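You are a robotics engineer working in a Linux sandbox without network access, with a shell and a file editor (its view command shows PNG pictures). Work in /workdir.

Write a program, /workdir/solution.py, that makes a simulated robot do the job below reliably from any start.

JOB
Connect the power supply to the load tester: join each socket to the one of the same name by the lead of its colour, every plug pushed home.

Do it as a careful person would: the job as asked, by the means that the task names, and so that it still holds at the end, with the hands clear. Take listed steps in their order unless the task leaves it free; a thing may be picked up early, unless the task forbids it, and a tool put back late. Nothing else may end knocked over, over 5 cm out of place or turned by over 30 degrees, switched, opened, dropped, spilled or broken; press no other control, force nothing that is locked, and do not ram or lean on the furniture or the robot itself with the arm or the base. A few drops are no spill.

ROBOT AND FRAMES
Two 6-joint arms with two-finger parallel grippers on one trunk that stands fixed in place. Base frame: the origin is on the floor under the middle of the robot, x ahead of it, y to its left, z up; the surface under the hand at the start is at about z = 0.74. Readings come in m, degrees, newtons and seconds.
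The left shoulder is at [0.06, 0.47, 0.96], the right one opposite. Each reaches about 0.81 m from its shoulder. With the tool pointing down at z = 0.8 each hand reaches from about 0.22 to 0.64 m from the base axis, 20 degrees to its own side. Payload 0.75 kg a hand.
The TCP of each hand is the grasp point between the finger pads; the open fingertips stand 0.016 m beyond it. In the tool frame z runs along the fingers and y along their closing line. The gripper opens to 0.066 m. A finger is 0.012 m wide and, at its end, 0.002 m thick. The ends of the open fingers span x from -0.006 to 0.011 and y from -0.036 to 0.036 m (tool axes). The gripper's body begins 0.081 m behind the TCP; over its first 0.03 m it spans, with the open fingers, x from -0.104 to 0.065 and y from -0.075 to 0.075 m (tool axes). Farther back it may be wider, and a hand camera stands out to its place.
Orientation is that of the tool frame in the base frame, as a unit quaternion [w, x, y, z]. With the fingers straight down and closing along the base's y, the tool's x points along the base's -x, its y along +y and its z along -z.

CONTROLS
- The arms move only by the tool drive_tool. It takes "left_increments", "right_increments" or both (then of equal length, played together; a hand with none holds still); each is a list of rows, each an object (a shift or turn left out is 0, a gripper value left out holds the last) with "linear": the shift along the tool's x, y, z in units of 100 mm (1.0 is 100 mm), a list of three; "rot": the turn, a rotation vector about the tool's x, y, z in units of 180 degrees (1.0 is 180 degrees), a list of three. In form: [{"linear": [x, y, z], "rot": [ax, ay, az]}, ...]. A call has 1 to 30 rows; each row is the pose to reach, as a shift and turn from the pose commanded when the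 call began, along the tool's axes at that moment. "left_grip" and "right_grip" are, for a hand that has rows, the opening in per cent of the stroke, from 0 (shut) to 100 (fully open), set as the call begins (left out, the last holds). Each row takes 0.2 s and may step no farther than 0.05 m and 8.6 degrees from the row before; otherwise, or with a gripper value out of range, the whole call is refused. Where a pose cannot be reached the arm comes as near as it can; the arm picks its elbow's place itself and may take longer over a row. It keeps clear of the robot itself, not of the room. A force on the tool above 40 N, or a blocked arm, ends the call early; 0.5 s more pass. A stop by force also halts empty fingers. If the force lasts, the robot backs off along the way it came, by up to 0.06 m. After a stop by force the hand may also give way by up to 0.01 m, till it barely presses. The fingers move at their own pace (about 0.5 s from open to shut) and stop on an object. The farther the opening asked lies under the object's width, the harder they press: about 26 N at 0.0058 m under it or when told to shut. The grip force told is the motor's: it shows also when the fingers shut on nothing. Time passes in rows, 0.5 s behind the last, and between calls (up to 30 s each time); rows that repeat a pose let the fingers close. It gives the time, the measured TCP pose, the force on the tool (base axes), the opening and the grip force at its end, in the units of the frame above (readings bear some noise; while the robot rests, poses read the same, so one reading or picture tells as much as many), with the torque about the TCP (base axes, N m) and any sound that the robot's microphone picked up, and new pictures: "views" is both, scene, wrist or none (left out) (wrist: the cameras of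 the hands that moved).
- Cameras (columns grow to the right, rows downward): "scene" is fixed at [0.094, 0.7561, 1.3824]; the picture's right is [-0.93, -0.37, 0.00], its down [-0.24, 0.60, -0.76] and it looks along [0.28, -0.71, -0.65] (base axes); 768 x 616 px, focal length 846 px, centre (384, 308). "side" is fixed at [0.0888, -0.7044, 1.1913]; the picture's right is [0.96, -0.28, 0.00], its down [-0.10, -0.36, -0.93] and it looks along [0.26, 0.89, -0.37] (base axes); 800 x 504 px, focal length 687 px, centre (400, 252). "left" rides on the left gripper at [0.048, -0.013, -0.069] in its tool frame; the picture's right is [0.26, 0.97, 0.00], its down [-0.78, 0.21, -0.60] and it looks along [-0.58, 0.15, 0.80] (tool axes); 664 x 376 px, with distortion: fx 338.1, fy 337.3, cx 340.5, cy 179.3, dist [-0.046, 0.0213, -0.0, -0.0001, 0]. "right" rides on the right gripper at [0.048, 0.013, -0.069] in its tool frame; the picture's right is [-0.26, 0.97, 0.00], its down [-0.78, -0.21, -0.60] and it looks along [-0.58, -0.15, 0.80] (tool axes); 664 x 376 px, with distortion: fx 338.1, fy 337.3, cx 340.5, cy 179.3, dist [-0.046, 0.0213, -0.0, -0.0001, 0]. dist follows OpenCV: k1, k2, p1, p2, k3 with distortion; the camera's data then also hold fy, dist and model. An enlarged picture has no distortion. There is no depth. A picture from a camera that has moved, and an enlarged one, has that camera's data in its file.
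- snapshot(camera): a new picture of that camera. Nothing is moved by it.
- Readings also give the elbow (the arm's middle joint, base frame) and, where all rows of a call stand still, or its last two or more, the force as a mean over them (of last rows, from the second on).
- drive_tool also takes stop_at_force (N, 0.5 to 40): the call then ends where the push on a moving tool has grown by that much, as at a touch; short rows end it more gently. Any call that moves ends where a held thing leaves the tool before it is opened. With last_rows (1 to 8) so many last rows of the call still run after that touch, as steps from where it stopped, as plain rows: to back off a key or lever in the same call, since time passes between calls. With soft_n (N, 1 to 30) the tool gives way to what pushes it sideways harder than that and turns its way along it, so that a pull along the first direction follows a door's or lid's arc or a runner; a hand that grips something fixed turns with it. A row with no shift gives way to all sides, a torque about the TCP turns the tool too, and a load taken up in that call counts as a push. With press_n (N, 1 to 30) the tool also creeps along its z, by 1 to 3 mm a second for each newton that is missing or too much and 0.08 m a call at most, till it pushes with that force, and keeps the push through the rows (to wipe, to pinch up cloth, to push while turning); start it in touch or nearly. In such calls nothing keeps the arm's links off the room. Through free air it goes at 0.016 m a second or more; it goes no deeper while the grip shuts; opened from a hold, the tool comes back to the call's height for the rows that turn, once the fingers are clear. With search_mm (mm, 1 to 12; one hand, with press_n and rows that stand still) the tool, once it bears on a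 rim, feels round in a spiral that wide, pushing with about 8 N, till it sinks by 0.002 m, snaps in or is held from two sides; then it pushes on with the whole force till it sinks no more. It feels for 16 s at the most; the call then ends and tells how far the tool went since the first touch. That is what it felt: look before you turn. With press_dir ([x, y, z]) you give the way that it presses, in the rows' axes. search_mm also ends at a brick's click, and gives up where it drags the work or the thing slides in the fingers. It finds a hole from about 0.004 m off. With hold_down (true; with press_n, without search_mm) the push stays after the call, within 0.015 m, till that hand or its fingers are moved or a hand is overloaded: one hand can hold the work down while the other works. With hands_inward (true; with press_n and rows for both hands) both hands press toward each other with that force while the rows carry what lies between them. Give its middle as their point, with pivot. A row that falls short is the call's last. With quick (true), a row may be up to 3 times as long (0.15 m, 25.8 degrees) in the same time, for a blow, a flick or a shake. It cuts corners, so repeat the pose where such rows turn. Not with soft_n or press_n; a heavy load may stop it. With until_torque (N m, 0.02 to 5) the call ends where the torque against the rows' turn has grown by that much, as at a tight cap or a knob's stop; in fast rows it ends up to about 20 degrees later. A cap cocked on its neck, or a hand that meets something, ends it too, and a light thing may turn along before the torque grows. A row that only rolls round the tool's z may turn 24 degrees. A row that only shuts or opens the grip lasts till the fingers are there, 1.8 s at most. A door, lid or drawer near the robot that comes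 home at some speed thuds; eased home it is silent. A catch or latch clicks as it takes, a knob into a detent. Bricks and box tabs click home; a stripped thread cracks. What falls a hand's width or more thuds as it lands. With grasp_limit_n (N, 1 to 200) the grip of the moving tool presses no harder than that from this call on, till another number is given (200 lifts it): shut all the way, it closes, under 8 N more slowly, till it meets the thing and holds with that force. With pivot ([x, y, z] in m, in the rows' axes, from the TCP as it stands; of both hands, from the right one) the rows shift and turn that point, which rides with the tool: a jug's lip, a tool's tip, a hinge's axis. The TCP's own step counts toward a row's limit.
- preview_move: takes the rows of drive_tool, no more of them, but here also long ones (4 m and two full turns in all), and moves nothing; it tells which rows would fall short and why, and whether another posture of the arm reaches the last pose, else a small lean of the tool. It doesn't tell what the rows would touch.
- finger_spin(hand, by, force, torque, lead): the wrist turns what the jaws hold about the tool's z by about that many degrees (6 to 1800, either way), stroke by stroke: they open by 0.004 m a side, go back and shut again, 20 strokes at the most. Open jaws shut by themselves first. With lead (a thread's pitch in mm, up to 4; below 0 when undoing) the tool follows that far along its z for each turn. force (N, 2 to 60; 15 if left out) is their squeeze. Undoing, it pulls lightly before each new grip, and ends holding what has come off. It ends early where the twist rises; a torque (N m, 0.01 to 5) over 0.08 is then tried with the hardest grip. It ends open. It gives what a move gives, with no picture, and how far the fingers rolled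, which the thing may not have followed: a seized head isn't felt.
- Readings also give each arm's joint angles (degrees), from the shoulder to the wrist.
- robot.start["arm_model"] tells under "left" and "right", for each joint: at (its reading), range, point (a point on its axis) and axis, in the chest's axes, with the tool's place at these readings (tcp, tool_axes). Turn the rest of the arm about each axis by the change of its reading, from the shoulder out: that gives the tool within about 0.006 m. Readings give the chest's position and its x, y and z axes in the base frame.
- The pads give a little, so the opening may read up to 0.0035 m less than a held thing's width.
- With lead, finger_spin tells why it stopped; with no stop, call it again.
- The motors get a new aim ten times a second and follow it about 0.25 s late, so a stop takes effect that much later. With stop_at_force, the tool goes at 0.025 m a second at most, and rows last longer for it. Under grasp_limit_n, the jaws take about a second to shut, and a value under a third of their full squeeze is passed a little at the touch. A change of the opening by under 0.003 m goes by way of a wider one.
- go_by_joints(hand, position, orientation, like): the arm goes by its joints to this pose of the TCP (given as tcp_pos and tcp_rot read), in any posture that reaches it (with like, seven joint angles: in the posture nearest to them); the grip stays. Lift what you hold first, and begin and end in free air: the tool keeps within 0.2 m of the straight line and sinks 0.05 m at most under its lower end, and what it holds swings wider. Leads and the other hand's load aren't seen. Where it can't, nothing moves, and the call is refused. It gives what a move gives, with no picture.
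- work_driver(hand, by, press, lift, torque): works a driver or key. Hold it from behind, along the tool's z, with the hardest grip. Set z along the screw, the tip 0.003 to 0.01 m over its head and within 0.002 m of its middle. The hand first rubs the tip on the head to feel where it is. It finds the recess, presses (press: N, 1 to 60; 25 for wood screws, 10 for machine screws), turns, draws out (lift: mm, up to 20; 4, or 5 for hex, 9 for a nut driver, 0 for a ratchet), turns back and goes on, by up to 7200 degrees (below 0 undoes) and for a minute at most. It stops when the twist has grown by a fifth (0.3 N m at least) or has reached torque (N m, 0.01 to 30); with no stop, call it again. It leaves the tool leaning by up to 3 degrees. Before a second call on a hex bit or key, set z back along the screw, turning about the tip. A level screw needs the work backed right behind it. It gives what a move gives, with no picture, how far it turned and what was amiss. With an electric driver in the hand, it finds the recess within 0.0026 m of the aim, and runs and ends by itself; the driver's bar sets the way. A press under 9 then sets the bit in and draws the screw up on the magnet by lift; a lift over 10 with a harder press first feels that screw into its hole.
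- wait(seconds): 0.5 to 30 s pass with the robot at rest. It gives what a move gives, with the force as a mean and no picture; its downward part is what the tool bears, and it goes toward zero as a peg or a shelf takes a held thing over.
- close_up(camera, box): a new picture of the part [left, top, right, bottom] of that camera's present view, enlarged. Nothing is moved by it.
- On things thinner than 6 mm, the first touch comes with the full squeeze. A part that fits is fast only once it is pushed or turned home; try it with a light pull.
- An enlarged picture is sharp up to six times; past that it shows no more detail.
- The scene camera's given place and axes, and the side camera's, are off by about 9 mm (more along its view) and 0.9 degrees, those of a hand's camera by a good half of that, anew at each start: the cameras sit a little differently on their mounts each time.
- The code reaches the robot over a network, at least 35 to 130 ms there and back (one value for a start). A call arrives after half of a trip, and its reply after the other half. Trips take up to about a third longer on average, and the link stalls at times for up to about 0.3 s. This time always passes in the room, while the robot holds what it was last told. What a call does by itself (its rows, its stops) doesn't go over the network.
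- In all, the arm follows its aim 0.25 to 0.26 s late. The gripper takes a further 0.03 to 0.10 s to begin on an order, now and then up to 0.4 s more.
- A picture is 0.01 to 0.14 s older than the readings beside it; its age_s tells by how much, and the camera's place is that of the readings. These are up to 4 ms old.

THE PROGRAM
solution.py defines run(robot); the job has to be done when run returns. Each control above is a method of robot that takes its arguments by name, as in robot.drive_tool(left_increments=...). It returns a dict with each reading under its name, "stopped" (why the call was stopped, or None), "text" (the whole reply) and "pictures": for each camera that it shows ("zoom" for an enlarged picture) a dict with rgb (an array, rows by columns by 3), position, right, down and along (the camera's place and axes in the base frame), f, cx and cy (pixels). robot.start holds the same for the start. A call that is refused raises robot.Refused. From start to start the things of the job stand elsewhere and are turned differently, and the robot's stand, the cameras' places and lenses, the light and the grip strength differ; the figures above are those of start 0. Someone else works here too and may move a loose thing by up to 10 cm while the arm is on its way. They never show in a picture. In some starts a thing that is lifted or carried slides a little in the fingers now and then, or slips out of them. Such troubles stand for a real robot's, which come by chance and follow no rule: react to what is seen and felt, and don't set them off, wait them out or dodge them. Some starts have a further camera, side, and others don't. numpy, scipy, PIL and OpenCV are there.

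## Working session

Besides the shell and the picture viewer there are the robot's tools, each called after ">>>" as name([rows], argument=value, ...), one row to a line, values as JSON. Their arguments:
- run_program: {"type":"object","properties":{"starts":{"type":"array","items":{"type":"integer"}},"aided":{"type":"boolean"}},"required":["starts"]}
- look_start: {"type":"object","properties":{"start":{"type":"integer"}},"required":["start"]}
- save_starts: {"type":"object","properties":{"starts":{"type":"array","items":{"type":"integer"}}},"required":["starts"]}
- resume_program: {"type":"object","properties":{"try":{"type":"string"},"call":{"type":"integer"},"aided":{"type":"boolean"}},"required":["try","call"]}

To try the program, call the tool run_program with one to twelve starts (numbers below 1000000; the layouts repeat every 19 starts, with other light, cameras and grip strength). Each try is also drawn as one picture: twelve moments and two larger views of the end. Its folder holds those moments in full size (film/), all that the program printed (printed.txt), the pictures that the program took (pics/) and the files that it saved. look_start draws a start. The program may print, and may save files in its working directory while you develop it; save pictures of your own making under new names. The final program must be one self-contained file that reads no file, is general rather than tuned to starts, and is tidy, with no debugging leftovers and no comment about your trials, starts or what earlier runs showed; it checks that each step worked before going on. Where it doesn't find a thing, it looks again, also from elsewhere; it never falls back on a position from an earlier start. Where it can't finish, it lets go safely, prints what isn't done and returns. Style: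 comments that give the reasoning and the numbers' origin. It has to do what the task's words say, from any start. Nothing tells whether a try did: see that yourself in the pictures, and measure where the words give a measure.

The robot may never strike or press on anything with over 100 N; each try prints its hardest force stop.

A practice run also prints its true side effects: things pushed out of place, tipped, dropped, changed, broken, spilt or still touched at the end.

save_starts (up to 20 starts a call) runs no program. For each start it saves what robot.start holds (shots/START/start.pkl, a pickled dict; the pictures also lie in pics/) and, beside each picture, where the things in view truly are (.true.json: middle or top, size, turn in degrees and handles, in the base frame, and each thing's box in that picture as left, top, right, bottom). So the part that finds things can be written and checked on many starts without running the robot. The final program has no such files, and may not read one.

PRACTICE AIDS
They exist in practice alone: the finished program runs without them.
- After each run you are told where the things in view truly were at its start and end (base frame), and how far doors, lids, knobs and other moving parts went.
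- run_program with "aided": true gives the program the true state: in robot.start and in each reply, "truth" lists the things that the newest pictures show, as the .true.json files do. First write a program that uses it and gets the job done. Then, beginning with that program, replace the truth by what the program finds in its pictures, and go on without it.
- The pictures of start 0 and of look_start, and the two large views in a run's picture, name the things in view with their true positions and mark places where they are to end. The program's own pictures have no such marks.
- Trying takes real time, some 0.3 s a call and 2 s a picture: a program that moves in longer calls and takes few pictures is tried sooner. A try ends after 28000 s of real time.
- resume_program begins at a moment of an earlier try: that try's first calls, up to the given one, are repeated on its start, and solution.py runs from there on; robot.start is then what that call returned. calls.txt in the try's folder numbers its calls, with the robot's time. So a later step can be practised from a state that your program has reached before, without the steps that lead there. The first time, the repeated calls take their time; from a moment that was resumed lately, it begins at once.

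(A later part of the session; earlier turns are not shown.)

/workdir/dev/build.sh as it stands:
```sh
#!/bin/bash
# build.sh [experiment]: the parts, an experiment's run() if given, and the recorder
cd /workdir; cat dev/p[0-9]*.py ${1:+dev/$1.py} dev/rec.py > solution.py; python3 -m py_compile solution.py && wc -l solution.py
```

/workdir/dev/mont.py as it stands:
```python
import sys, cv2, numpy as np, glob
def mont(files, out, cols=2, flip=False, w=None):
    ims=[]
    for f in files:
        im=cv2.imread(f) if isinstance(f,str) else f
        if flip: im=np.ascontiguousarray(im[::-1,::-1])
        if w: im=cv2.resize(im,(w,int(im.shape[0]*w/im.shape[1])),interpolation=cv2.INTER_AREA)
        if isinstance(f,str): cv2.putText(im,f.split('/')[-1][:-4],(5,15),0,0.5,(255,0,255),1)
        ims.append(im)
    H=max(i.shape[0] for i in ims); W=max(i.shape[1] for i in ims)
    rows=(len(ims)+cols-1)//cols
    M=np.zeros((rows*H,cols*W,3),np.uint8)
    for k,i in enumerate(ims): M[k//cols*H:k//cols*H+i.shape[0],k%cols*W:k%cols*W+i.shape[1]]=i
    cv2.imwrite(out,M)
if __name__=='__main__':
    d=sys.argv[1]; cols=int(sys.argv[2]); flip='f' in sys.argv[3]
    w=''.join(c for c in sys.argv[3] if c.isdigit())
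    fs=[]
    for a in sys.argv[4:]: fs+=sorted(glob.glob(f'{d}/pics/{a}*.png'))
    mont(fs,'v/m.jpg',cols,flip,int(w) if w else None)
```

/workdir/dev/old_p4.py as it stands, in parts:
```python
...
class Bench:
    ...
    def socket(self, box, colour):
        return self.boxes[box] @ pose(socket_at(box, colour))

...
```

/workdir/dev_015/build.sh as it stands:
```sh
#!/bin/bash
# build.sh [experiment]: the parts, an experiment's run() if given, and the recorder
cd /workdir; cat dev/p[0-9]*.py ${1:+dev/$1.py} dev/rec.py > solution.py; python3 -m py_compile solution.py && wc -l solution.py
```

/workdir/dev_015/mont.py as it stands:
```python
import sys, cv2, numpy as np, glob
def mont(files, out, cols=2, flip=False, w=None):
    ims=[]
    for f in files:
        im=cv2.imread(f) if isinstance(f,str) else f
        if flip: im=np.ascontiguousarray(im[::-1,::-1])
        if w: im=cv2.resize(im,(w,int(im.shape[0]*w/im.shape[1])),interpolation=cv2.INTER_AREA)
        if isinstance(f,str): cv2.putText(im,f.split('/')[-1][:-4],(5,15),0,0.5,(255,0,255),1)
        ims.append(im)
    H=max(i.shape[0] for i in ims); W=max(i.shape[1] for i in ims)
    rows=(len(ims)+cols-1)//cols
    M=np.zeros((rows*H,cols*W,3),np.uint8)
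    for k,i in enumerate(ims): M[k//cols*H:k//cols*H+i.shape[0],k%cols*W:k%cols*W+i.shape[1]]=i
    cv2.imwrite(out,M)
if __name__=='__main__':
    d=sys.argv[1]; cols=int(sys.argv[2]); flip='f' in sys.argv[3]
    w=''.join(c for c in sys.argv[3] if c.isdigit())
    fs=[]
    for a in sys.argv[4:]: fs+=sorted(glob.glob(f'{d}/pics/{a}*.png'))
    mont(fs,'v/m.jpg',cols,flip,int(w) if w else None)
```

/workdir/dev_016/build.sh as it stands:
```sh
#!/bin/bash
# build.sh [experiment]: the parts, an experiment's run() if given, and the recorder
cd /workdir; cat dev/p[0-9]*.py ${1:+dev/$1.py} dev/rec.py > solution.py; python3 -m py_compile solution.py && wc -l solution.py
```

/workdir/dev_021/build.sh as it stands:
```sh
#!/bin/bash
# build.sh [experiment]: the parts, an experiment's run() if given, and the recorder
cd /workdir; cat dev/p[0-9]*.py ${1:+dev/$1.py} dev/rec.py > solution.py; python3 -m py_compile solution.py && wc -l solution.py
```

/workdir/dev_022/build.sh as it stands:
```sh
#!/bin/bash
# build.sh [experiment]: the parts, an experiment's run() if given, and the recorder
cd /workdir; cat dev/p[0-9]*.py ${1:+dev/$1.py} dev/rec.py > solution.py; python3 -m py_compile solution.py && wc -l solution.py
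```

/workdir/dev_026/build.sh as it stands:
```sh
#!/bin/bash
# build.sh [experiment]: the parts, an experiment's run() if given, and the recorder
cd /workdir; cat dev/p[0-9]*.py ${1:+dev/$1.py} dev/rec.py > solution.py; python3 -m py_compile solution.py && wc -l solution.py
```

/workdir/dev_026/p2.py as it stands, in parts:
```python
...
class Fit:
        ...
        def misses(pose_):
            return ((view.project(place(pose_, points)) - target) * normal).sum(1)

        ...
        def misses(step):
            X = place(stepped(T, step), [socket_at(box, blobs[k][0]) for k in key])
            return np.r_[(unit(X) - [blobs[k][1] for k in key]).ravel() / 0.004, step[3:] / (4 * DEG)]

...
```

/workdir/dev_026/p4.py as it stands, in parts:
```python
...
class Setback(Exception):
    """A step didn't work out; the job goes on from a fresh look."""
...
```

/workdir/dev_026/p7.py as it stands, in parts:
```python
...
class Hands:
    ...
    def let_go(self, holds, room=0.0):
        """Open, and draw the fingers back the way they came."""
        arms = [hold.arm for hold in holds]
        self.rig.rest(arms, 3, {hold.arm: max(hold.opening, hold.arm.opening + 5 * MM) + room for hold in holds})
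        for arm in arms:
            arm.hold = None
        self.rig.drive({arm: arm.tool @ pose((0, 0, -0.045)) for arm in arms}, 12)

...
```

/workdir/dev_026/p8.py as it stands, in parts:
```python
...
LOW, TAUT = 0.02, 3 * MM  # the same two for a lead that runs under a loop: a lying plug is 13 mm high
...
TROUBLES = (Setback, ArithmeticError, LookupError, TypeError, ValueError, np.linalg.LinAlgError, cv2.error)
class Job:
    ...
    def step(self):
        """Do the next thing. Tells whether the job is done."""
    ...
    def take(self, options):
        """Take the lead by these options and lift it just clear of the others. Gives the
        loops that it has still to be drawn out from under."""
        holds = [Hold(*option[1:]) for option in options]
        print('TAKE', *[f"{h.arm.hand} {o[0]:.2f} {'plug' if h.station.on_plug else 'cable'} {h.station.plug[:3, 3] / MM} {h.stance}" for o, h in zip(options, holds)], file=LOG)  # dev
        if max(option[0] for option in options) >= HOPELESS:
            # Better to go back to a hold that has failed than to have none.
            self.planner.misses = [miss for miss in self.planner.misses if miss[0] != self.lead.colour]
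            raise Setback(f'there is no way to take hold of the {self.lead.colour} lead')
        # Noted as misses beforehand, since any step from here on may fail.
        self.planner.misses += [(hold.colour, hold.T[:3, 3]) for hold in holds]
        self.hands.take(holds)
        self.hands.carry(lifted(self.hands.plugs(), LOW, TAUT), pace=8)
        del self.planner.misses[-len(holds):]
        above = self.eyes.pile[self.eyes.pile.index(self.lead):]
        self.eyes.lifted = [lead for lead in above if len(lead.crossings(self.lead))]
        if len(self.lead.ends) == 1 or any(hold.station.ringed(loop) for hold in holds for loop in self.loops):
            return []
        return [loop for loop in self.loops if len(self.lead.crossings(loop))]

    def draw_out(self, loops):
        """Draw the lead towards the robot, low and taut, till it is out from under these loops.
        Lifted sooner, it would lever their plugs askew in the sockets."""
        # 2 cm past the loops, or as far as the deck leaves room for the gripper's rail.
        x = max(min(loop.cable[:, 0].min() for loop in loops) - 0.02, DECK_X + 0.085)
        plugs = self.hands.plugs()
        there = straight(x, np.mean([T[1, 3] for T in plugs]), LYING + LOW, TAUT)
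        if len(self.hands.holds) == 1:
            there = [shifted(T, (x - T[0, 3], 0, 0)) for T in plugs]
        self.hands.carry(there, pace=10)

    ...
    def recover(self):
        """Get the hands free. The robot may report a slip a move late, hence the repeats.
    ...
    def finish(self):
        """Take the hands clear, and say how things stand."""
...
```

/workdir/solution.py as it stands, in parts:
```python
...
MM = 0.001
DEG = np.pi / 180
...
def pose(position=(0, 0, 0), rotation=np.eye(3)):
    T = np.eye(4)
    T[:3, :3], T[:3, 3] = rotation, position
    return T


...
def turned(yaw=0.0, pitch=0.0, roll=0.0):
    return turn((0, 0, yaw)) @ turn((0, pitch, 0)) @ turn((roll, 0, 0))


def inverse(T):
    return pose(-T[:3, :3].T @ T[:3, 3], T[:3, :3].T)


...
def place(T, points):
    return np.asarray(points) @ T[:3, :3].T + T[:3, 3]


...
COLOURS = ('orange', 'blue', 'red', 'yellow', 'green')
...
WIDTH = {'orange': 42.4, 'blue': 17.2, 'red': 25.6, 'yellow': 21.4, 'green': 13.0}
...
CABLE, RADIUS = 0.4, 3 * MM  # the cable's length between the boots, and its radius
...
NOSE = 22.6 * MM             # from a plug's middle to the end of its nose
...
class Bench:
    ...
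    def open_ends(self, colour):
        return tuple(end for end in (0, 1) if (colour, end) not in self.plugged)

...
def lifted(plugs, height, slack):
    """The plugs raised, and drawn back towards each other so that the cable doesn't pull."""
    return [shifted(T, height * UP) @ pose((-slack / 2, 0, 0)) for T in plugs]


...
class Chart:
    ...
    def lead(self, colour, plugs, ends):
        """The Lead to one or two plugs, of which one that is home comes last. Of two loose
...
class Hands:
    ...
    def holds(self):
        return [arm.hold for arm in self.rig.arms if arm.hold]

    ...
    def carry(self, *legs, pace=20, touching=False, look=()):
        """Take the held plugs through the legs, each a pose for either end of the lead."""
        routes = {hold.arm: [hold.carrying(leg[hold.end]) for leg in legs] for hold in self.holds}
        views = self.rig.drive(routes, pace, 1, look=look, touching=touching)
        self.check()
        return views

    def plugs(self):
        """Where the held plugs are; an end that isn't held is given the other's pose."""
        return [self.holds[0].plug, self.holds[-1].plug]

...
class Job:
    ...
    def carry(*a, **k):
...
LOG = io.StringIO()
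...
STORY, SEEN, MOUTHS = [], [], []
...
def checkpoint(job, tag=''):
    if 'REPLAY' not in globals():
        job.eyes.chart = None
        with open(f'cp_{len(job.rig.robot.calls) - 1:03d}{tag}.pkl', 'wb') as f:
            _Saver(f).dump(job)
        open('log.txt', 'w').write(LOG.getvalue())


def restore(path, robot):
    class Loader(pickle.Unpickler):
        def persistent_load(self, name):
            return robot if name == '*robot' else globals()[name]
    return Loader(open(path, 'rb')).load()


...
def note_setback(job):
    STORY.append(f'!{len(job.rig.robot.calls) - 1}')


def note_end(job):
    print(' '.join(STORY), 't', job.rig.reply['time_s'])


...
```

View /workdir/v/m.jpg

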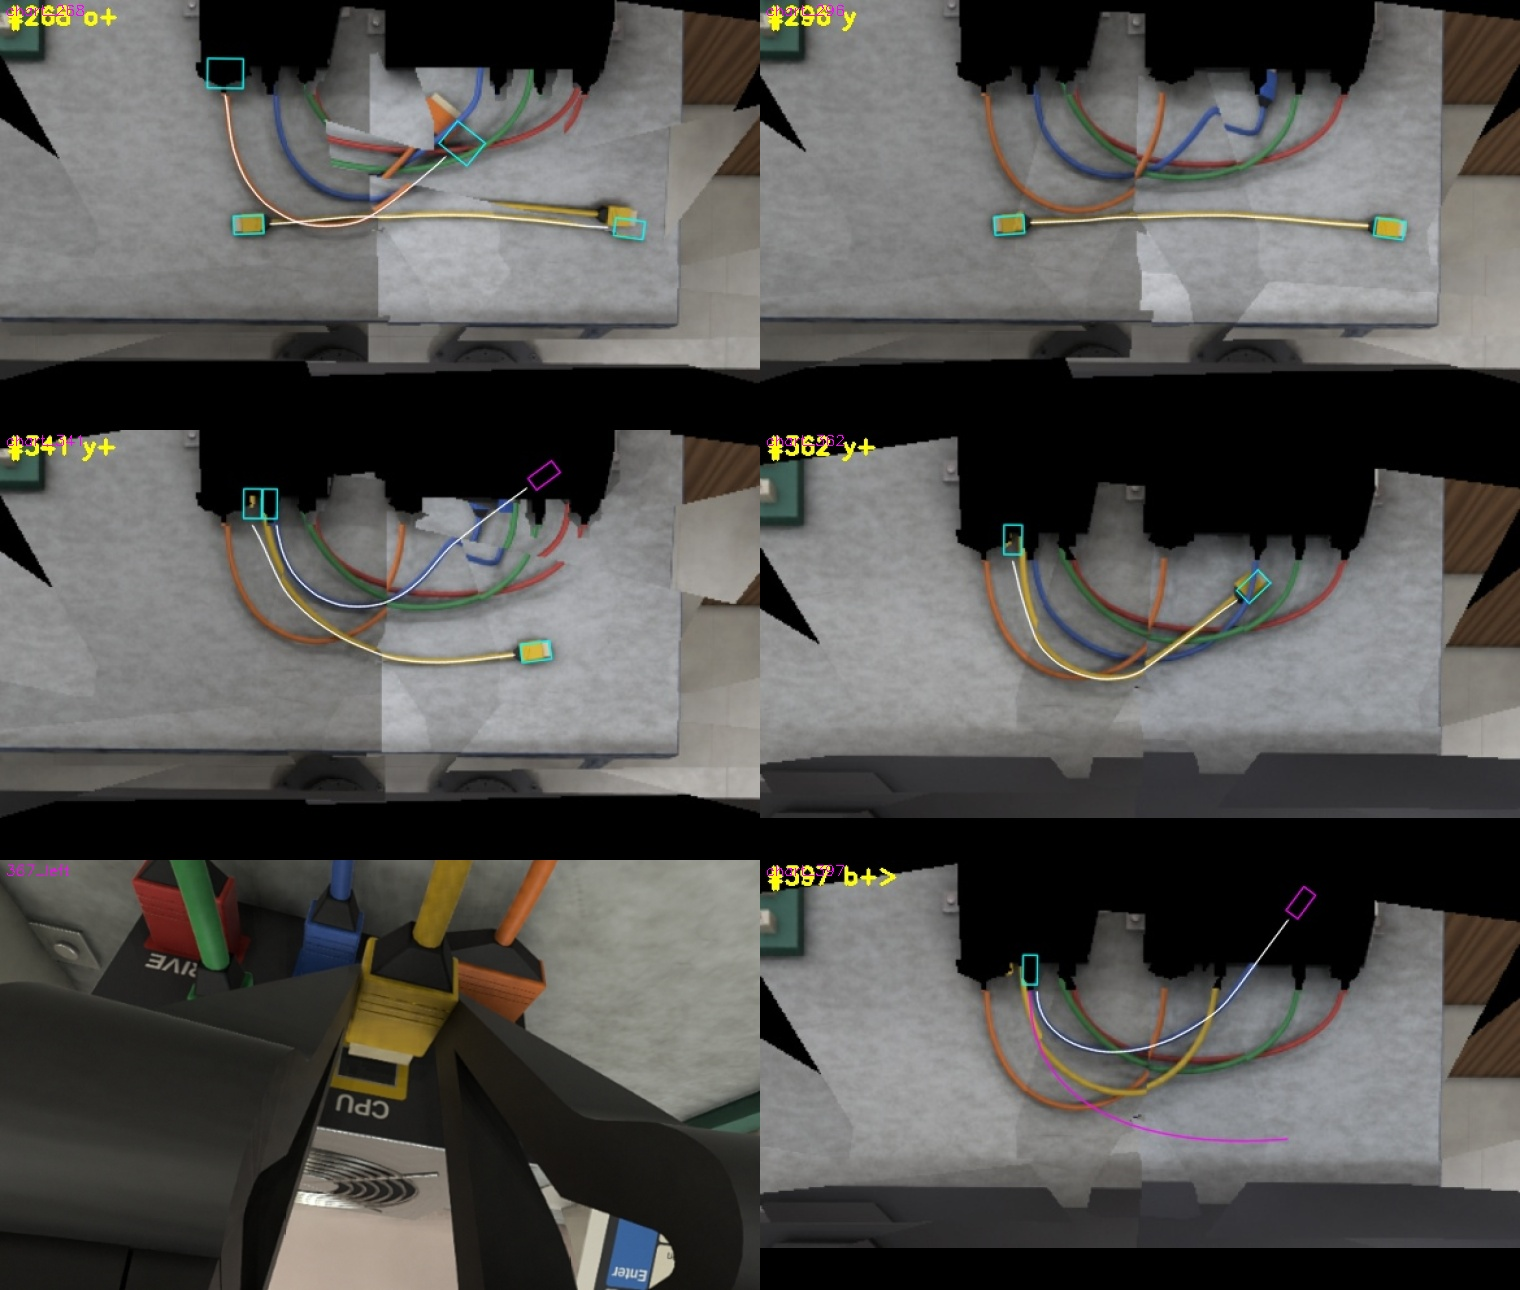

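```bash
cd /workdir && grep -n "def ringed" -A14 dev/p6.py; grep -n "def carry" -A18 dev/p7.py; grep -n "def lifted" -A12 dev/p*.py; grep -n "self.loops" dev/p6.py | head -3; grep -n "^class Lead" -A42 dev/p*.py | cut -d- -f2- | cut -c1-140; grep -n "^NOSE\|^TIP\|^WIDTH\|^LYING\|^OVER" dev/p*.py; sed -n 72,100p dev/p6.py
```

```text
40:    def ringed(self, loop):
41-        return loop.inside(self.T[:3, 3]) > 0
42-
43-    @functools.lru_cache(None)
44-    def crowding(self, other):
45-        """The cost of another lead's nearness. The fingers thicken upwards by 0.42 mm a mm,
46-        and lean back over the cable by about as much again."""
47-        beads = place(inverse(self.T), other.beads)
48-        over = beads[:, 2] + RADIUS
49-        beads[:, 0] += np.clip(-beads[:, 0], 0, 0.45 * np.maximum(over, 0))
50-        out = np.abs(beads[:, :2]) - (6 * MM, (self.width + PLAY_ROOM) / 2 + 2.6 * MM)
51-        beside = norm(np.maximum(out, 0)) + np.minimum(out.max(1), 0) - RADIUS - 0.42 * np.maximum(over, 0)
52-        room = np.where(over > -1.5 * MM, beside, 1.0).min() - other.blur
53-        return 2.5 * np.clip((2 * MM - room) / (7 * MM), 0, 1) ** 2
54-
380:    def carry(self, *legs, pace=20, touching=False, look=()):
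381-        """Take the held plugs through the legs, each a pose for either end of the lead."""
382-        routes = {hold.arm: [hold.carrying(leg[hold.end]) for leg in legs] for hold in self.holds}
383-        views = self.rig.drive(routes, pace, 1, look=look, touching=touching)
384-        self.check()
385-        return views
386-
387-    def plugs(self):
388-        """Where the held plugs are; an end that isn't held is given the other's pose."""
389-        return [self.holds[0].plug, self.holds[-1].plug]
390-
391-    def let_go(self, holds, room=0.0):
392-        """Open, and draw the fingers back the way they came."""
393-        arms = [hold.arm for hold in holds]
394-        self.rig.rest(arms, 3, {hold.arm: max(hold.opening, hold.arm.opening + 5 * MM) + room for hold in holds})
395-        for arm in arms:
396-            arm.hold = None
397-        self.rig.drive({arm: arm.tool @ pose((0, 0, -0.045)) for arm in arms}, 12)
398-
dev/p5.py:33:def lifted(plugs, height, slack):
dev/p5.py-34-    """The plugs raised, and drawn back towards each other so that the cable doesn't pull."""
dev/p5.py-35-    return [shifted(T, height * UP) @ pose((-slack / 2, 0, 0)) for T in plugs]
dev/p5.py-36-
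dev/p5.py-37-
dev/p5.py-38-class Lead:
dev/p5.py-39-    """A lead as it lies or would lie. End 0 goes to the supply and end 1 to the tester; `ends`
dev/p5.py-40-    are those still to be plugged in. `found` tells which plugs were seen, rather than guessed
dev/p5.py-41-    from the cable, and `blur` how far off a shape may be that was only foreseen."""
dev/p5.py-42-
dev/p5.py-43-    def __init__(self, colour, plugs, cable=None, ends=(0, 1), found=(True, True), blur=0.0):
dev/p5.py-44-        self.colour, self.plugs, self.ends, self.found, self.blur = colour, plugs, ends, found, blur
dev/p5.py-45-        self.cable = bent(plugs) if cable is None else cable
150:        self.loops = {colour: Lead(colour, [bench.home(colour, end) for end in (0, 1)], ends=(), blur=4 * MM)
197:        home = stations(self.loops[colour], end)[0]
207:        station, home = stations(lead, end)[0], stations(self.loops[lead.colour], end)[0]
dev/p5.py:38:class Lead:
39-    """A lead as it lies or would lie. End 0 goes to the supply and end 1 to the tester; `ends`
40-    are those still to be plugged in. `found` tells which plugs were seen, rather than guessed
41-    from the cable, and `blur` how far off a shape may be that was only foreseen."""
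42-
43-    def __init__(self, colour, plugs, cable=None, ends=(0, 1), found=(True, True), blur=0.0):
44-        self.colour, self.plugs, self.ends, self.found, self.blur = colour, plugs, ends, found, blur
45-        self.cable = bent(plugs) if cable is None else cable
46-        half = WIDTH[colour] / 2 - 3
47-        top = np.array([(x, y, 3.5) for x in np.linspace(-15, 19.5, 7)
48-                        for y in np.linspace(-half, half, 2 + int(half / 3))]) * MM
49-        # Balls as thick as the cable, which together make up the lead's upper side.
50-        self.tops = [place(T, top) for T in plugs]
51-        self.beads = np.concatenate([self.cable] + self.tops)
52-        self.tree = cKDTree(self.beads[:, :2])
53-
54-    @functools.lru_cache(None)
55-    def crossings(self, other):
56-        """The numbers of the beads that lie over or under another lead; the cable's come first.
57-        Side by side they are 6 mm apart, but what seems to touch a plug may as well hide its edge."""
58-        far, theirs = other.tree.query(self.beads[:, :2], distance_upper_bound=0.03)
59-        on_plug = np.maximum(np.arange(len(far)), theirs) >= len(ARC)
60-        return np.flatnonzero(far < 4 * MM + np.maximum(self.blur + other.blur, 4 * MM * on_plug))
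61-
62-    def strayed(self, other):
63-        """Whether this lead lay elsewhere, by two cable widths, than another sight of it shows."""
64-        return other.tree.query(self.cable[:, :2])[0].max() > 0.012
65-
66-    def swung(self, end, other, dives, gap):
67-        """This lead with one end swung across another lead, to lie `gap` beyond it. It turns
68-        about the point `dives` from that end, and lies straight from there on."""
69-        cable, length = self.cable[::1 - 2 * end], ARC[dives] + TAIL
70-        pivot = pose(cable[dives] * (1, 1, 0), turned(np.arctan2(*(self.plugs[end][:3, 3] - cable[dives])[1::-1])))
71-        # What counts of the other lead lies between their crossing and the end of this one's nose.
72-        x, y, _ = place(inverse(pivot), other.beads).T
73-        beside = (x > 0.04) & (x < length + NOSE)
74-        if not beside.any():
75-            return None
76-        bearings = np.arctan2(y, x)[beside]
77-        side = np.sign(bearings[x[beside].argmax()])
78-        ray = pivot @ pose(rotation=turned(side * ((side * bearings).max() + gap / length)))
79-        plugs = [ray @ pose((length, 0, LYING)) if k == end else self.plugs[k] for k in (0, 1)]
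80-        line = np.r_[[place(ray, (ARC[dives], 0, TABLE + RADIUS))], cable[dives:]]
dev/p2.py:19:WIDTH = {'orange': 42.4, 'blue': 17.2, 'red': 25.6, 'yellow': 21.4, 'green': 13.0}
dev/p2.py:20:NOSE_HEIGHT = {c: 6.0 if c == 'red' else 9.6 for c in COLOURS}
dev/p2.py:27:NOSE = 22.6 * MM             # from a plug's middle to the end of its nose
dev/p2.py:29:LYING = TABLE + 6.5 * MM     # the height of a lying plug's middle
dev/p4.py:6:TIP = np.array([3.3, 0, 16]) * MM  # the middle between the fingertips, in the tool frame
dev/p4.py:12:OVER = 0.105  # a height that clears the supply, the tallest thing here, by 2 cm
    lean, roll, reverse = np.array(stance) * DEG
    R = turned(reverse, 0, roll) @ tool_axes(lean)
    return pose(-R @ TIP, R)


class Hold:
    """One arm's way of holding one end of a lead."""

    def __init__(self, arm, station, stance):
        self.arm, self.station, self.colour, self.end = arm, station, station.colour, station.end
        self.T, self.hand = station.T, hand_in(stance)
        self.grip = inverse(hand_in(station.settled(stance))) @ station.plug  # the plug's pose in the tool frame
        self.opening = station.width + PLAY_ROOM
        self.on_edge = 0  # in how many looks the plug seemed to stand on its narrow side
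        self.stance = stance  # dev

    def backed(self, distance):
        """The tool's pose, drawn back along the fingers from the grasp. Rolled, one open finger meets
        the table first. Aimed 3.5 mm deep, it presses with up to 20 N, and the hand sinks as it shuts."""
        return kept_above(self.T @ self.hand, TABLE - 3.5 * MM, self.opening) @ pose((0, 0, -distance))

    def carrying(self, plug):
        """The tool's pose that has the plug at this pose."""
        return plug @ inverse(self.grip)

    @property
    def plug(self):
        return self.arm.tool @ self.grip
```

```bash
cd /workdir && python3 - <<'EOF'
p='dev/p8.py'; s=open(p).read()
s=s.replace('''        self.hands.take(holds)
        self.hands.carry(lifted(self.hands.plugs(), LOW, TAUT), pace=8)
''','''        self.hands.take(holds)
        if self.loops and len(holds) == 1:
            self.unhook(holds[0].plug)
        self.hands.carry(lifted(self.hands.plugs(), LOW, TAUT), pace=8)
''')
s=s.replace('''    def draw_out(self, loops):
''','''    def unhook(self, plug):
        """Draw a held plug back along the table if its nose lies under a loop. Lifted there, it would take
        the loop along and pull that out of its socket. The margin is a cable's radius and a loop's blur."""
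        margin = RADIUS + self.loops[0].blur
        x, y, z = place(inverse(plug), np.concatenate([loop.cable for loop in self.loops])).T
        over = (x > -margin) & (np.abs(y) < WIDTH[self.lead.colour] / 2 * MM + margin) & (z > 0)
        way = NOSE + margin - x[over].min(initial=1)
        if way > 0:
            STORY.append(f'UNHOOK{way / MM:.0f}')  # dev
            self.hands.carry(lifted([plug] * 2, 2 * MM, 2 * way), pace=5, touching=True)

    def draw_out(self, loops):
''')
open(p,'w').write(s)
EOF
cat > dev/e24.py <<'EOF'

def run(robot):
    job = restore(CP, robot)
    for _ in range(2):
        try:
            checkpoint(job)
            if job.step():
                break
        except TROUBLES as trouble:
            print('SETBACK', trouble if isinstance(trouble, Setback) else traceback.format_exc(), file=LOG); note_setback(job)
            job.recover()
    job.finish(); note_end(job)
CP = '/workdir/runs/043_start1022/cp_362.pkl'
EOF
bash dev/build.sh e24 && python3 - <<'EOF'
import sys,glob,re; sys.path.insert(0,'/workdir')
import solution as S, numpy as np
from solution import *
for d in sorted(glob.glob('runs/043_start*')):
    log=open(d+'/log.txt').read().split('\n'); story=open(d+'/printed.txt').read().split('\n')
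    story=[l for l in story if '@' in l][-1]
    steps=re.findall(r'(\S+)@(\d+)',story); plans=[i for i,l in enumerate(log) if l.startswith('PLAN')]
    for (w,n),i in zip(steps,plans):
        if '+' not in w or w[0]=='b': continue
        cps=sorted(glob.glob(d+'/cp_*.pkl')); cp=[c for c in cps if int(c[-7:-4])<=int(n)][-1]
        job=S.restore(cp,None); colour=[c for c in COLOURS if c[0]==w[0]][0]
        l=[x for x in log[i-6:i] if x.startswith('LEAD '+colour)][-1]
        v=np.array(re.findall(r'\[([^\]]*)\]',l)[-1].split(),float)
        plug=pose(v[:3]*MM,turned(v[3]*DEG))
        job.loops=tuple(job.planner.loops[c] for c in COLOURS if not job.bench.open_ends(c))
        job.lead=job.planner.loops[colour]; S.STORY.clear(); got=[]
        job.hands.carry=lambda *a,**k: got.append(a[0][1][:3,3]/MM)
        if job.loops: job.unhook(plug)
        print(d[-4:],w,n,cp[-10:],v[:4],S.STORY,got)
EOF
```

```text
2534 solution.py
1007 o+ 269 cp_265.pkl [292.4 -39.5 746.5 -82.4] [] []
1007 o+ 287 cp_284.pkl [282.9 -39.3 746.5 -85.4] [] []
1015 o+ 212 cp_208.pkl [280.1 -68.  746.5 -94.6] [] []
1015 o+ 230 cp_227.pkl [459.6 -23.8 746.5 -40.9] [] []
1019 o+ 216 cp_212.pkl [294.3 -31.1 746.5 -89.9] [] []
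1019 o+ 232 cp_229.pkl [436.   -3.5 746.5 -50.9] ['UNHOOK36'] [array([413. ,  24.7, 748.5])]
1019 o+ 247 cp_243.pkl [450.8 -32.9 746.5 -53.2] ['UNHOOK36'] [array([429.3,  -4.1, 748.5])]
1019 o+ 268 cp_260.pkl [426.3  10.9 756.5 -39.4] ['UNHOOK33'] [array([400.4,  32.1, 758.5])]
1019 y+ 341 cp_336.pkl [336.1 -74.7 746.5 -82.7] [] []
Traceback (most recent call last):
  File "<stdin>", line 12, in <module>
IndexError: list index out of range
```

```bash
cd /workdir && ls runs/043_start1022 | grep "cp_3[4-6]"; n=$(ls runs/043_start1022 | grep "cp_35" | tail -1); sed -i "s/cp_362.pkl/$n/" dev/e24.py; tail -1 dev/e24.py; bash dev/build.sh e24
```

```text
cp_359.pkl
CP = '/workdir/runs/043_start1022/cp_359.pkl'
2534 solution.py
```

>>> resume_program(try="043_start1022", call=359, aided=true)

```text
start 1022: the program ran to its end; ended at 894 s after 37 calls; force stops 0; side effects: wr video lead is still touched; picture: runs/044_start1022/film.png
truly, at the start (base frame, m): orange test lead middle [0.228, 0.118, 0.744]; orange block plug middle [0.234, 0.339, 0.746], turned -2.0 degrees; orange block plug middle [0.222, -0.103, 0.746], turned 178.0 degrees; blue test lead middle [0.321, 0.217, 0.744]; blue block plug middle [0.332, 0.438, 0.746], turned -4.0 degrees; blue block plug middle [0.316, -0.004, 0.746], turned -179.0 degrees; red test lead middle [0.305, 0.077, 0.744]; red block plug middle [0.321, 0.297, 0.752], turned -6.0 degrees; red block plug middle [0.293, -0.144, 0.746], turned 176.0 degrees; yellow test lead middle [0.428, 0.144, 0.746]; yellow block plug middle [0.458, 0.361, 0.746], turned -2.0 degrees; yellow block plug middle [0.363, -0.066, 0.747], turned 157.0 degrees; green test lead middle [0.413, 0.084, 0.744]; green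 block plug middle [0.391, 0.304, 0.746], turned 4.0 degrees; green block plug middle [0.428, -0.136, 0.746], turned -178.0 degrees; five key cap middle [0.542, 0.588, 0.754], turned -90.0 degrees
truly, at the end (base frame, m): orange test lead middle [0.351, 0.232, 0.759]; orange block plug middle [0.457, 0.341, 0.766], turned -90.0 degrees; orange block plug middle [0.457, 0.123, 0.768], turned -90.0 degrees; blue test lead middle [0.403, 0.113, 0.765]; blue block plug middle [0.456, 0.286, 0.766], turned -81.0 degrees; blue block plug middle [0.454, 0.015, 0.763], turned -78.0 degrees; red test lead middle [0.379, 0.084, 0.752]; red block plug middle [0.457, 0.243, 0.766], turned -90.0 degrees; red block plug middle [0.457, -0.077, 0.767], turned -90.0 degrees; yellow test lead middle [0.353, 0.194, 0.776]; yellow block plug middle [0.457, 0.309, 0.802], turned -90.0 degrees; yellow block plug middle [0.454, 0.069, 0.77], turned -97.0 degrees; green test lead middle [0.37, 0.12, 0.766]; green block plug middle [0.457, 0.265, 0.802], turned -89.0 degrees; green block plug middle [0.456, -0.027, 0.767], turned -91.0 degrees; key drying rack middle [0.546, 0.63, 0.746], turned -90.0 degrees
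Not seen to be home: blue at the tester
y+@3 UNHOOK34 !35 t 894.1
```

```bash
cd /workdir; d=runs/044_start1022; grep -v "^  plug\|^inspect\|^EDGE\|drive$" $d/log.txt | cut -c1-170 | head -60; ls $d/pics | tr '\n' ' ' | sed 's/[^ ]*json //g'
```

```text
#1 t=810.8 drive ['right', 'left']
#2 t=813.0 drive ['right', 'left']
#3 t=815.3 drive ['right', 'left']
LEAD yellow [True, True] [465.  305.1 801.9  -0.6   0.    0. ] [410.5  23.9 746.5 -43.7   0.    0. ]
PLAN y+ 2.5 y None
#4 t=827.5 drive ['right', 'left']
#5 t=831.5 drive ['right', 'left']
GAPS {'b0': 0.1, 'o0': 0.1} set()
TAKE left 2.50 plug [2. 0. 2.] (24, 0, 0)
#7 t=None snaps ['left'] taken: 
refit left 2 [-3.8  1.   3.   2.6  6.8 -3.2]
#8 t=838.7 drive ['left']
refit left 2 [ 0.1  0.4 -0.6 -0.6 -0.6 -0.2]
down left [ 0.6 -0.1  0.5  0.1  0.2 -0.1] [406.9  29.2 746.3] [-1.7  3.   1.7]
shut left 20.6 [-1.4  3.7  0.1  0.3  0.4  0.4]
#17 t=854.1 drive ['left']
held left 79 94 [ 1.9  0.1 -0.5  0.3 -4.6  0. ] tip [-2.6 -0.1 -1.4] lean 19.8
socket 26 29 [-1.   1.   0.5 -0.1  0.2  0.3]
nose [-15.4  -0.6   4.4]
#18 t=855.3 drive ['left']
held left 77 95 [ 0.1  0.  -0.1  0.1 -0.2  0. ] tip [-2.7 -0.2 -1.3] lean 19.6
socket 28 32 [-1.2  1.2  0.3 -0.   0.2  0.3]
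nose [-10.1  -2.3   1.2]
try yellow 1 0.4 2.0 [-4.1 -1.3  1.2]
push [7 0 0] [1.1 0.  1.5] [-10.6   2.8   0.1] False
push [9. 0. 0.] [ 4.4 -0.7  1.4] [-15.    4.7   5.2] False
#23 t=863.9 drive heard: snap
push [11.  0.  0.] [ 8.4 -0.6  1.4] [-17.7   5.4   4.3] True
push [14  0  0] [ 8.7 -0.9  1.3] [-22.8   8.7   5.8] True
push [0 0 0] [ 8.3 -0.2  1.3] [-2.2  2.1  0. ] True
HOME yellow 1 left 0.4 2.0 [ 8.3 -0.2  1.3]
#29 t=873.5 drive ['right', 'left']
#30 t=878.1 drive ['right', 'left']
#32 t=None snaps ['left'] taken: 
GAPS {'b0': 1.0, 'b1': 2.9, 'g0': 0.3, 'g1': 0.4, 'o0': 0.1, 'o1': 0.3, 'r0': 0.1, 'r1': 0.7, 'y0': 0.2, 'y1': 0.0} set()
RESEAT ('blue', 1) 2.9 0.11065976363043764
#34 t=None snaps ['right'] taken: 
refit right 0 [0. 0. 0. 0. 0. 0.]
#35 t=891.5 drive ['right']
refit right 0 [0. 0. 0. 0. 0. 0.]
SETBACK the blue lead is not where it was
#37 t=894.1 drive stopped: stopped in row 4 (right hand): the arm was blocked; the commanded pose is now the measured one
real 176s, in calls 162s, calls 38
405_left.png 405_right.png 406_left.png 406_right.png 407_left.png 407_right.png 408_left.png 408_right.png 409_left.png 409_right.png 411_left.png 412_left.png 422_left.png 423_left.png 434_left.png 434_right.png 435_left.png 435_right.png 437_left.png 439_right.png 441_right.png 
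```

View /workdir/runs/044_start1022/film.png

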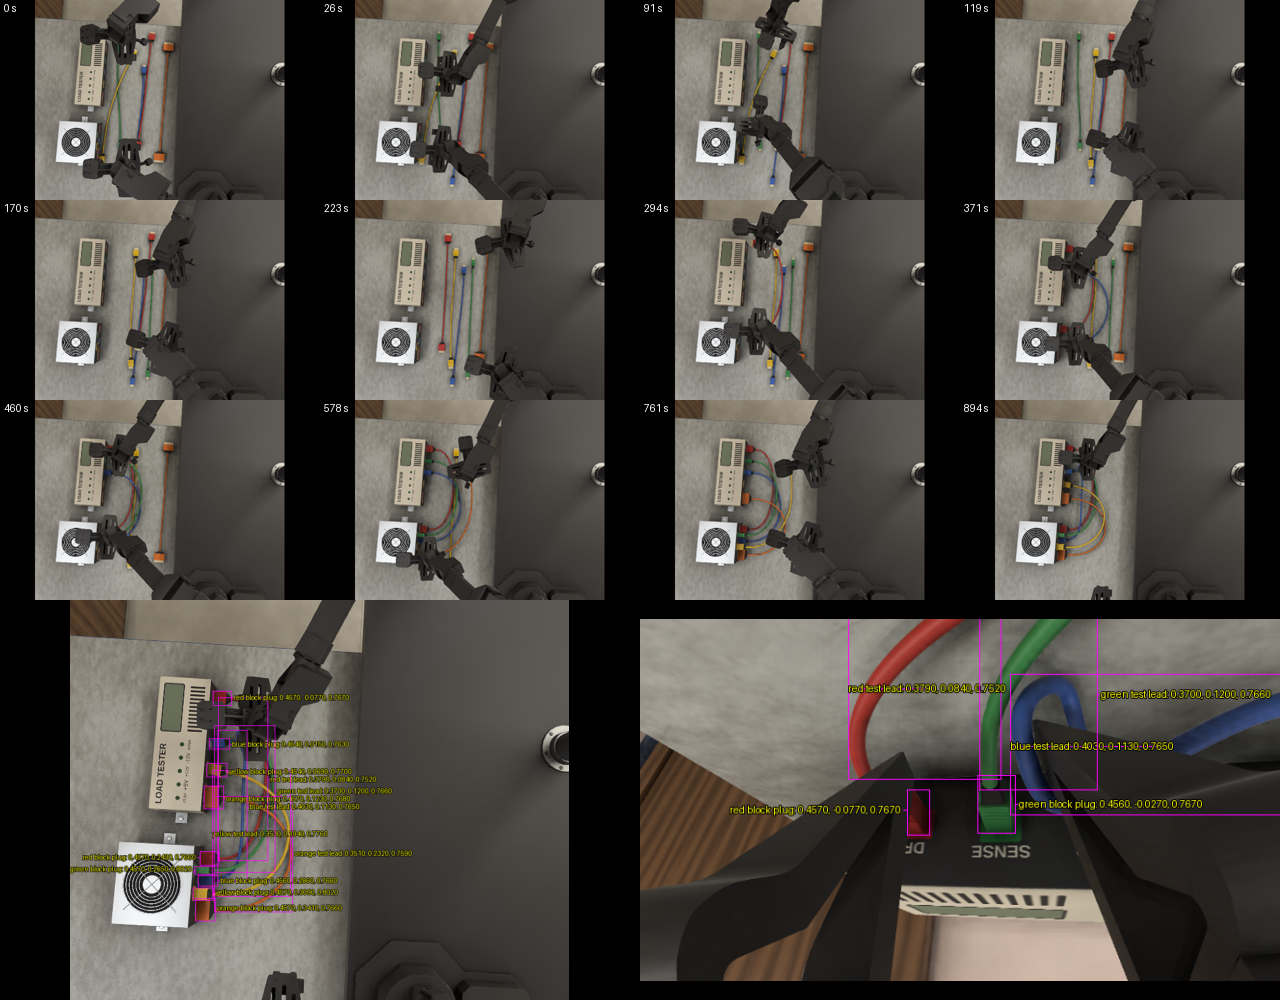

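```bash
cd /workdir && python3 dev/mont.py runs/044_start1022 2 f 412_left 422_left 434_right 435_right 439_right 441_right; grep -n "def travel" -A30 dev/p4.py; grep -n "def raised" -A6 dev/p4.py; grep -n "def approach" -A24 dev/p7.py
```

```text
224:    def travel(self, goals, openings=None, look=()):
225-        """Take empty hands up, across and down. Across they go evenly in their joints, which
226-        keeps them in reach and turns each wrist the way round that is open to it."""
227-        if self.met:
228-            apart = {arm: shifted(arm.tool, (0, side * 0.06, 0.04)) for arm, side in zip(self.arms, (1, -1))}
229-            self.met = False
230-            self.drive(apart, pace=15, touching=True)
231-        ups = {arm: arm.raised(arm.tool) for arm in goals}
232-        low = {arm: T for arm, T in ups.items() if T[2, 3] > arm.tool[2, 3] + 0.01}
233-        if low:
234-            self.drive(low, pace=25)
235-        for arm in goals:
236-            self.sync(arm)
237-        ends = {arm: (arm.q, arm.joints_for(arm.raised(T))) for arm, T in goals.items()}
238-        if any(q is None for _, q in ends.values()):
239-            raise Setback('a place is out of reach')
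240-        count = 1 + int(max(np.abs(last - first).max() for first, last in ends.values()) / (4.5 * DEG))
241-        routes = {arm: [arm.raised(arm.tool_at(q)) for q in np.linspace(*ends[arm], count + 1)[1:]] + [T]
242-                  for arm, T in goals.items()}
243-        return self.drive(routes, 36, 1, openings, look)
244-
245-    def views(self, arms):
246-        pictures = self.reply.get('pictures') or {}
247-        return {arm: arm.view(pictures.get(arm.hand) or self.robot.snapshot(camera=arm.hand)['pictures'][arm.hand])
248-                for arm in arms}
249-
250-    def rest(self, arms, rows=1, openings=None, look=()):
251-        """Hold the commands, to work the fingers or to take pictures of a still scene."""
252-        self.send({arm: [arm.command] * rows for arm in arms}, openings, look)
253-        return self.views(look)
254-
77:    def raised(self, T):
78-        """The pose high enough for the hand to pass over the boxes and the leads."""
79-        return self.nearest(kept_above(T, TABLE + OVER, STROKE))
80-
81-    def off_deck(self, T):
82-        """A command moved ahead or up, whichever is less, so that the robot won't cut it short."""
83-        X = place(T, hand_points(round(self.opening, 3)))
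325:    def approach(self, holds):
326-        """Bring the open hands to just over a lead. Two looks on the way down make up for the arms'
327-        errors, and show whether it has been moved meanwhile. Tells whether it stands on edge."""
328-        rig, arms = self.rig, [hold.arm for hold in holds]
329-
330-        def widest(hold):
331-            """Wide fingers hide less of the plug, but there isn't always room for them."""
332-            return next((opening for opening in hold.opening + np.array([14, 7]) * MM
333-                         if cramp(hold.arm, self.bench, hold.backed(0.018), opening) < HOPELESS), hold.opening)
334-
335-        # 45 mm back the fingertips clear any heap of leads, 15 to 18 mm back a plug that lies flat.
336-        wide = {hold.arm: widest(hold) for hold in holds}
337-        views = rig.travel({**{arm: self.bench.aside(arm) for arm in rig.arms}, **backed(holds, 0.045)}, wide, arms)
338-        far = [self.eyes.refit(views[hold.arm], hold) for hold in holds]
339-        views = rig.drive(backed(holds, 0.018), 12, 1, look=arms)
340-        near = [self.eyes.refit(views[hold.arm], hold) for hold in holds]
341-        if not np.logical_or(far, near).all():
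342-            raise Setback(f'the {holds[0].colour} lead is not where it was')
343-        rig.drive(backed(holds, 0.015), 6, 1, {hold.arm: hold.opening for hold in holds})
344-        rig.settle(backed(holds, 0.015), 1.5)
345-        return sum(hold.on_edge for hold in holds) >= 2
346-
347-    def topple(self, holds):
348-        """Tip both plugs of a lead over together, to the side where the hands have more room; alone,
349-        each would be turned back by the cable. A finger follows the arc of the upper part of the plug's
```

View /workdir/v/m.jpg

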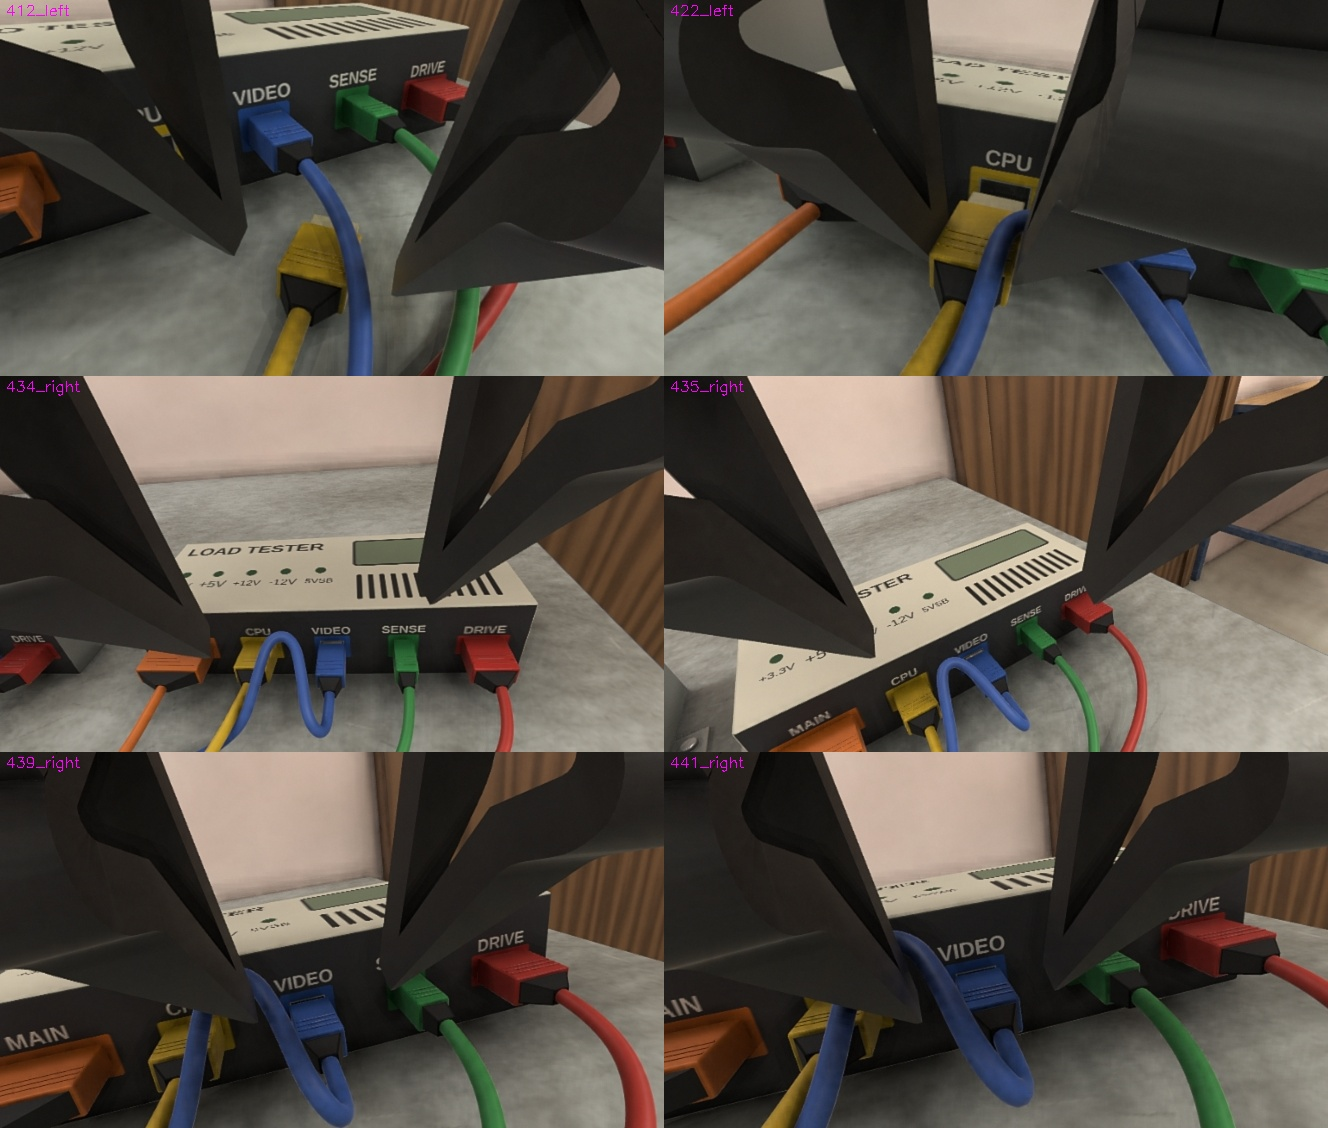

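```bash
cd /workdir && python3 - <<'EOF'
p='dev/p8.py'; s=open(p).read()
s=s.replace('''        """Draw a held plug back along the table if its nose lies under a loop. Lifted there, it would take
        the loop along and pull that out of its socket. The margin is a cable's radius and a loop's blur."""
''','''        """If a loop runs over the held plug, draw the plug back along the table and let go, to take it anew.
        Such a loop is shut in between the fingers, and lifting would pull it out of its socket.
        The margin is a cable's radius and the doubt about a loop's shape."""
''')
s=s.replace('''            self.hands.carry(lifted([plug] * 2, 2 * MM, 2 * way), pace=5, touching=True)
''','''            self.hands.carry(lifted([plug] * 2, 2 * MM, 2 * way), pace=5, touching=True)
            self.hands.let_go(self.hands.holds)
            self.planner.misses.pop()
            raise Setback(f'the {self.lead.colour} plug lay under a loop')
''')
open(p,'w').write(s)
EOF
sed -i 's/range(2)/range(3)/' dev/e24.py; bash dev/build.sh e24
```

```text
2538 solution.py
```

>>> resume_program(try="043_start1022", call=359, aided=true)

```text
start 1022: the program ran to its end; ended at 944 s after 52 calls; force stops 0; side effects: none; picture: runs/045_start1022/film.png
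truly, at the start (base frame, m): orange test lead middle [0.228, 0.118, 0.744]; orange block plug middle [0.234, 0.339, 0.746], turned -2.0 degrees; orange block plug middle [0.222, -0.103, 0.746], turned 178.0 degrees; blue test lead middle [0.321, 0.217, 0.744]; blue block plug middle [0.332, 0.438, 0.746], turned -4.0 degrees; blue block plug middle [0.316, -0.004, 0.746], turned -179.0 degrees; red test lead middle [0.305, 0.077, 0.744]; red block plug middle [0.321, 0.297, 0.752], turned -6.0 degrees; red block plug middle [0.293, -0.144, 0.746], turned 176.0 degrees; yellow test lead middle [0.428, 0.144, 0.746]; yellow block plug middle [0.458, 0.361, 0.746], turned -2.0 degrees; yellow block plug middle [0.363, -0.066, 0.747], turned 157.0 degrees; green test lead middle [0.413, 0.084, 0.744]; green block plug middle [0.391, 0.304, 0.746], turned 4.0 degrees; green block plug middle [0.428, -0.136, 0.746], turned -178.0 degrees; five key cap middle [0.542, 0.588, 0.754], turned -90.0 degrees
truly, at the end (base frame, m): orange test lead middle [0.351, 0.232, 0.758]; orange block plug middle [0.457, 0.341, 0.766], turned -90.0 degrees; orange block plug middle [0.457, 0.123, 0.768], turned -90.0 degrees; blue test lead middle [0.361, 0.155, 0.752]; blue block plug middle [0.457, 0.289, 0.766], turned -90.0 degrees; blue block plug middle [0.456, 0.02, 0.767], turned -93.0 degrees; red test lead middle [0.379, 0.084, 0.753]; red block plug middle [0.457, 0.243, 0.766], turned -90.0 degrees; red block plug middle [0.457, -0.077, 0.768], turned -91.0 degrees; yellow test lead middle [0.31, 0.239, 0.764]; yellow block plug middle [0.457, 0.309, 0.802], turned -90.0 degrees; yellow block plug middle [0.356, 0.093, 0.756], turned -125.0 degrees; green test lead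 middle [0.369, 0.121, 0.766]; green block plug middle [0.457, 0.265, 0.802], turned -89.0 degrees; green block plug middle [0.457, -0.026, 0.768], turned -92.0 degrees; key drying rack middle [0.546, 0.63, 0.746], turned -90.0 degrees
Not seen to be home: yellow at the tester
y+@3 UNHOOK34 !14 y+@20 UNHOOK33 !35 y+>@39 UNHOOK35 !50 t 943.8
```

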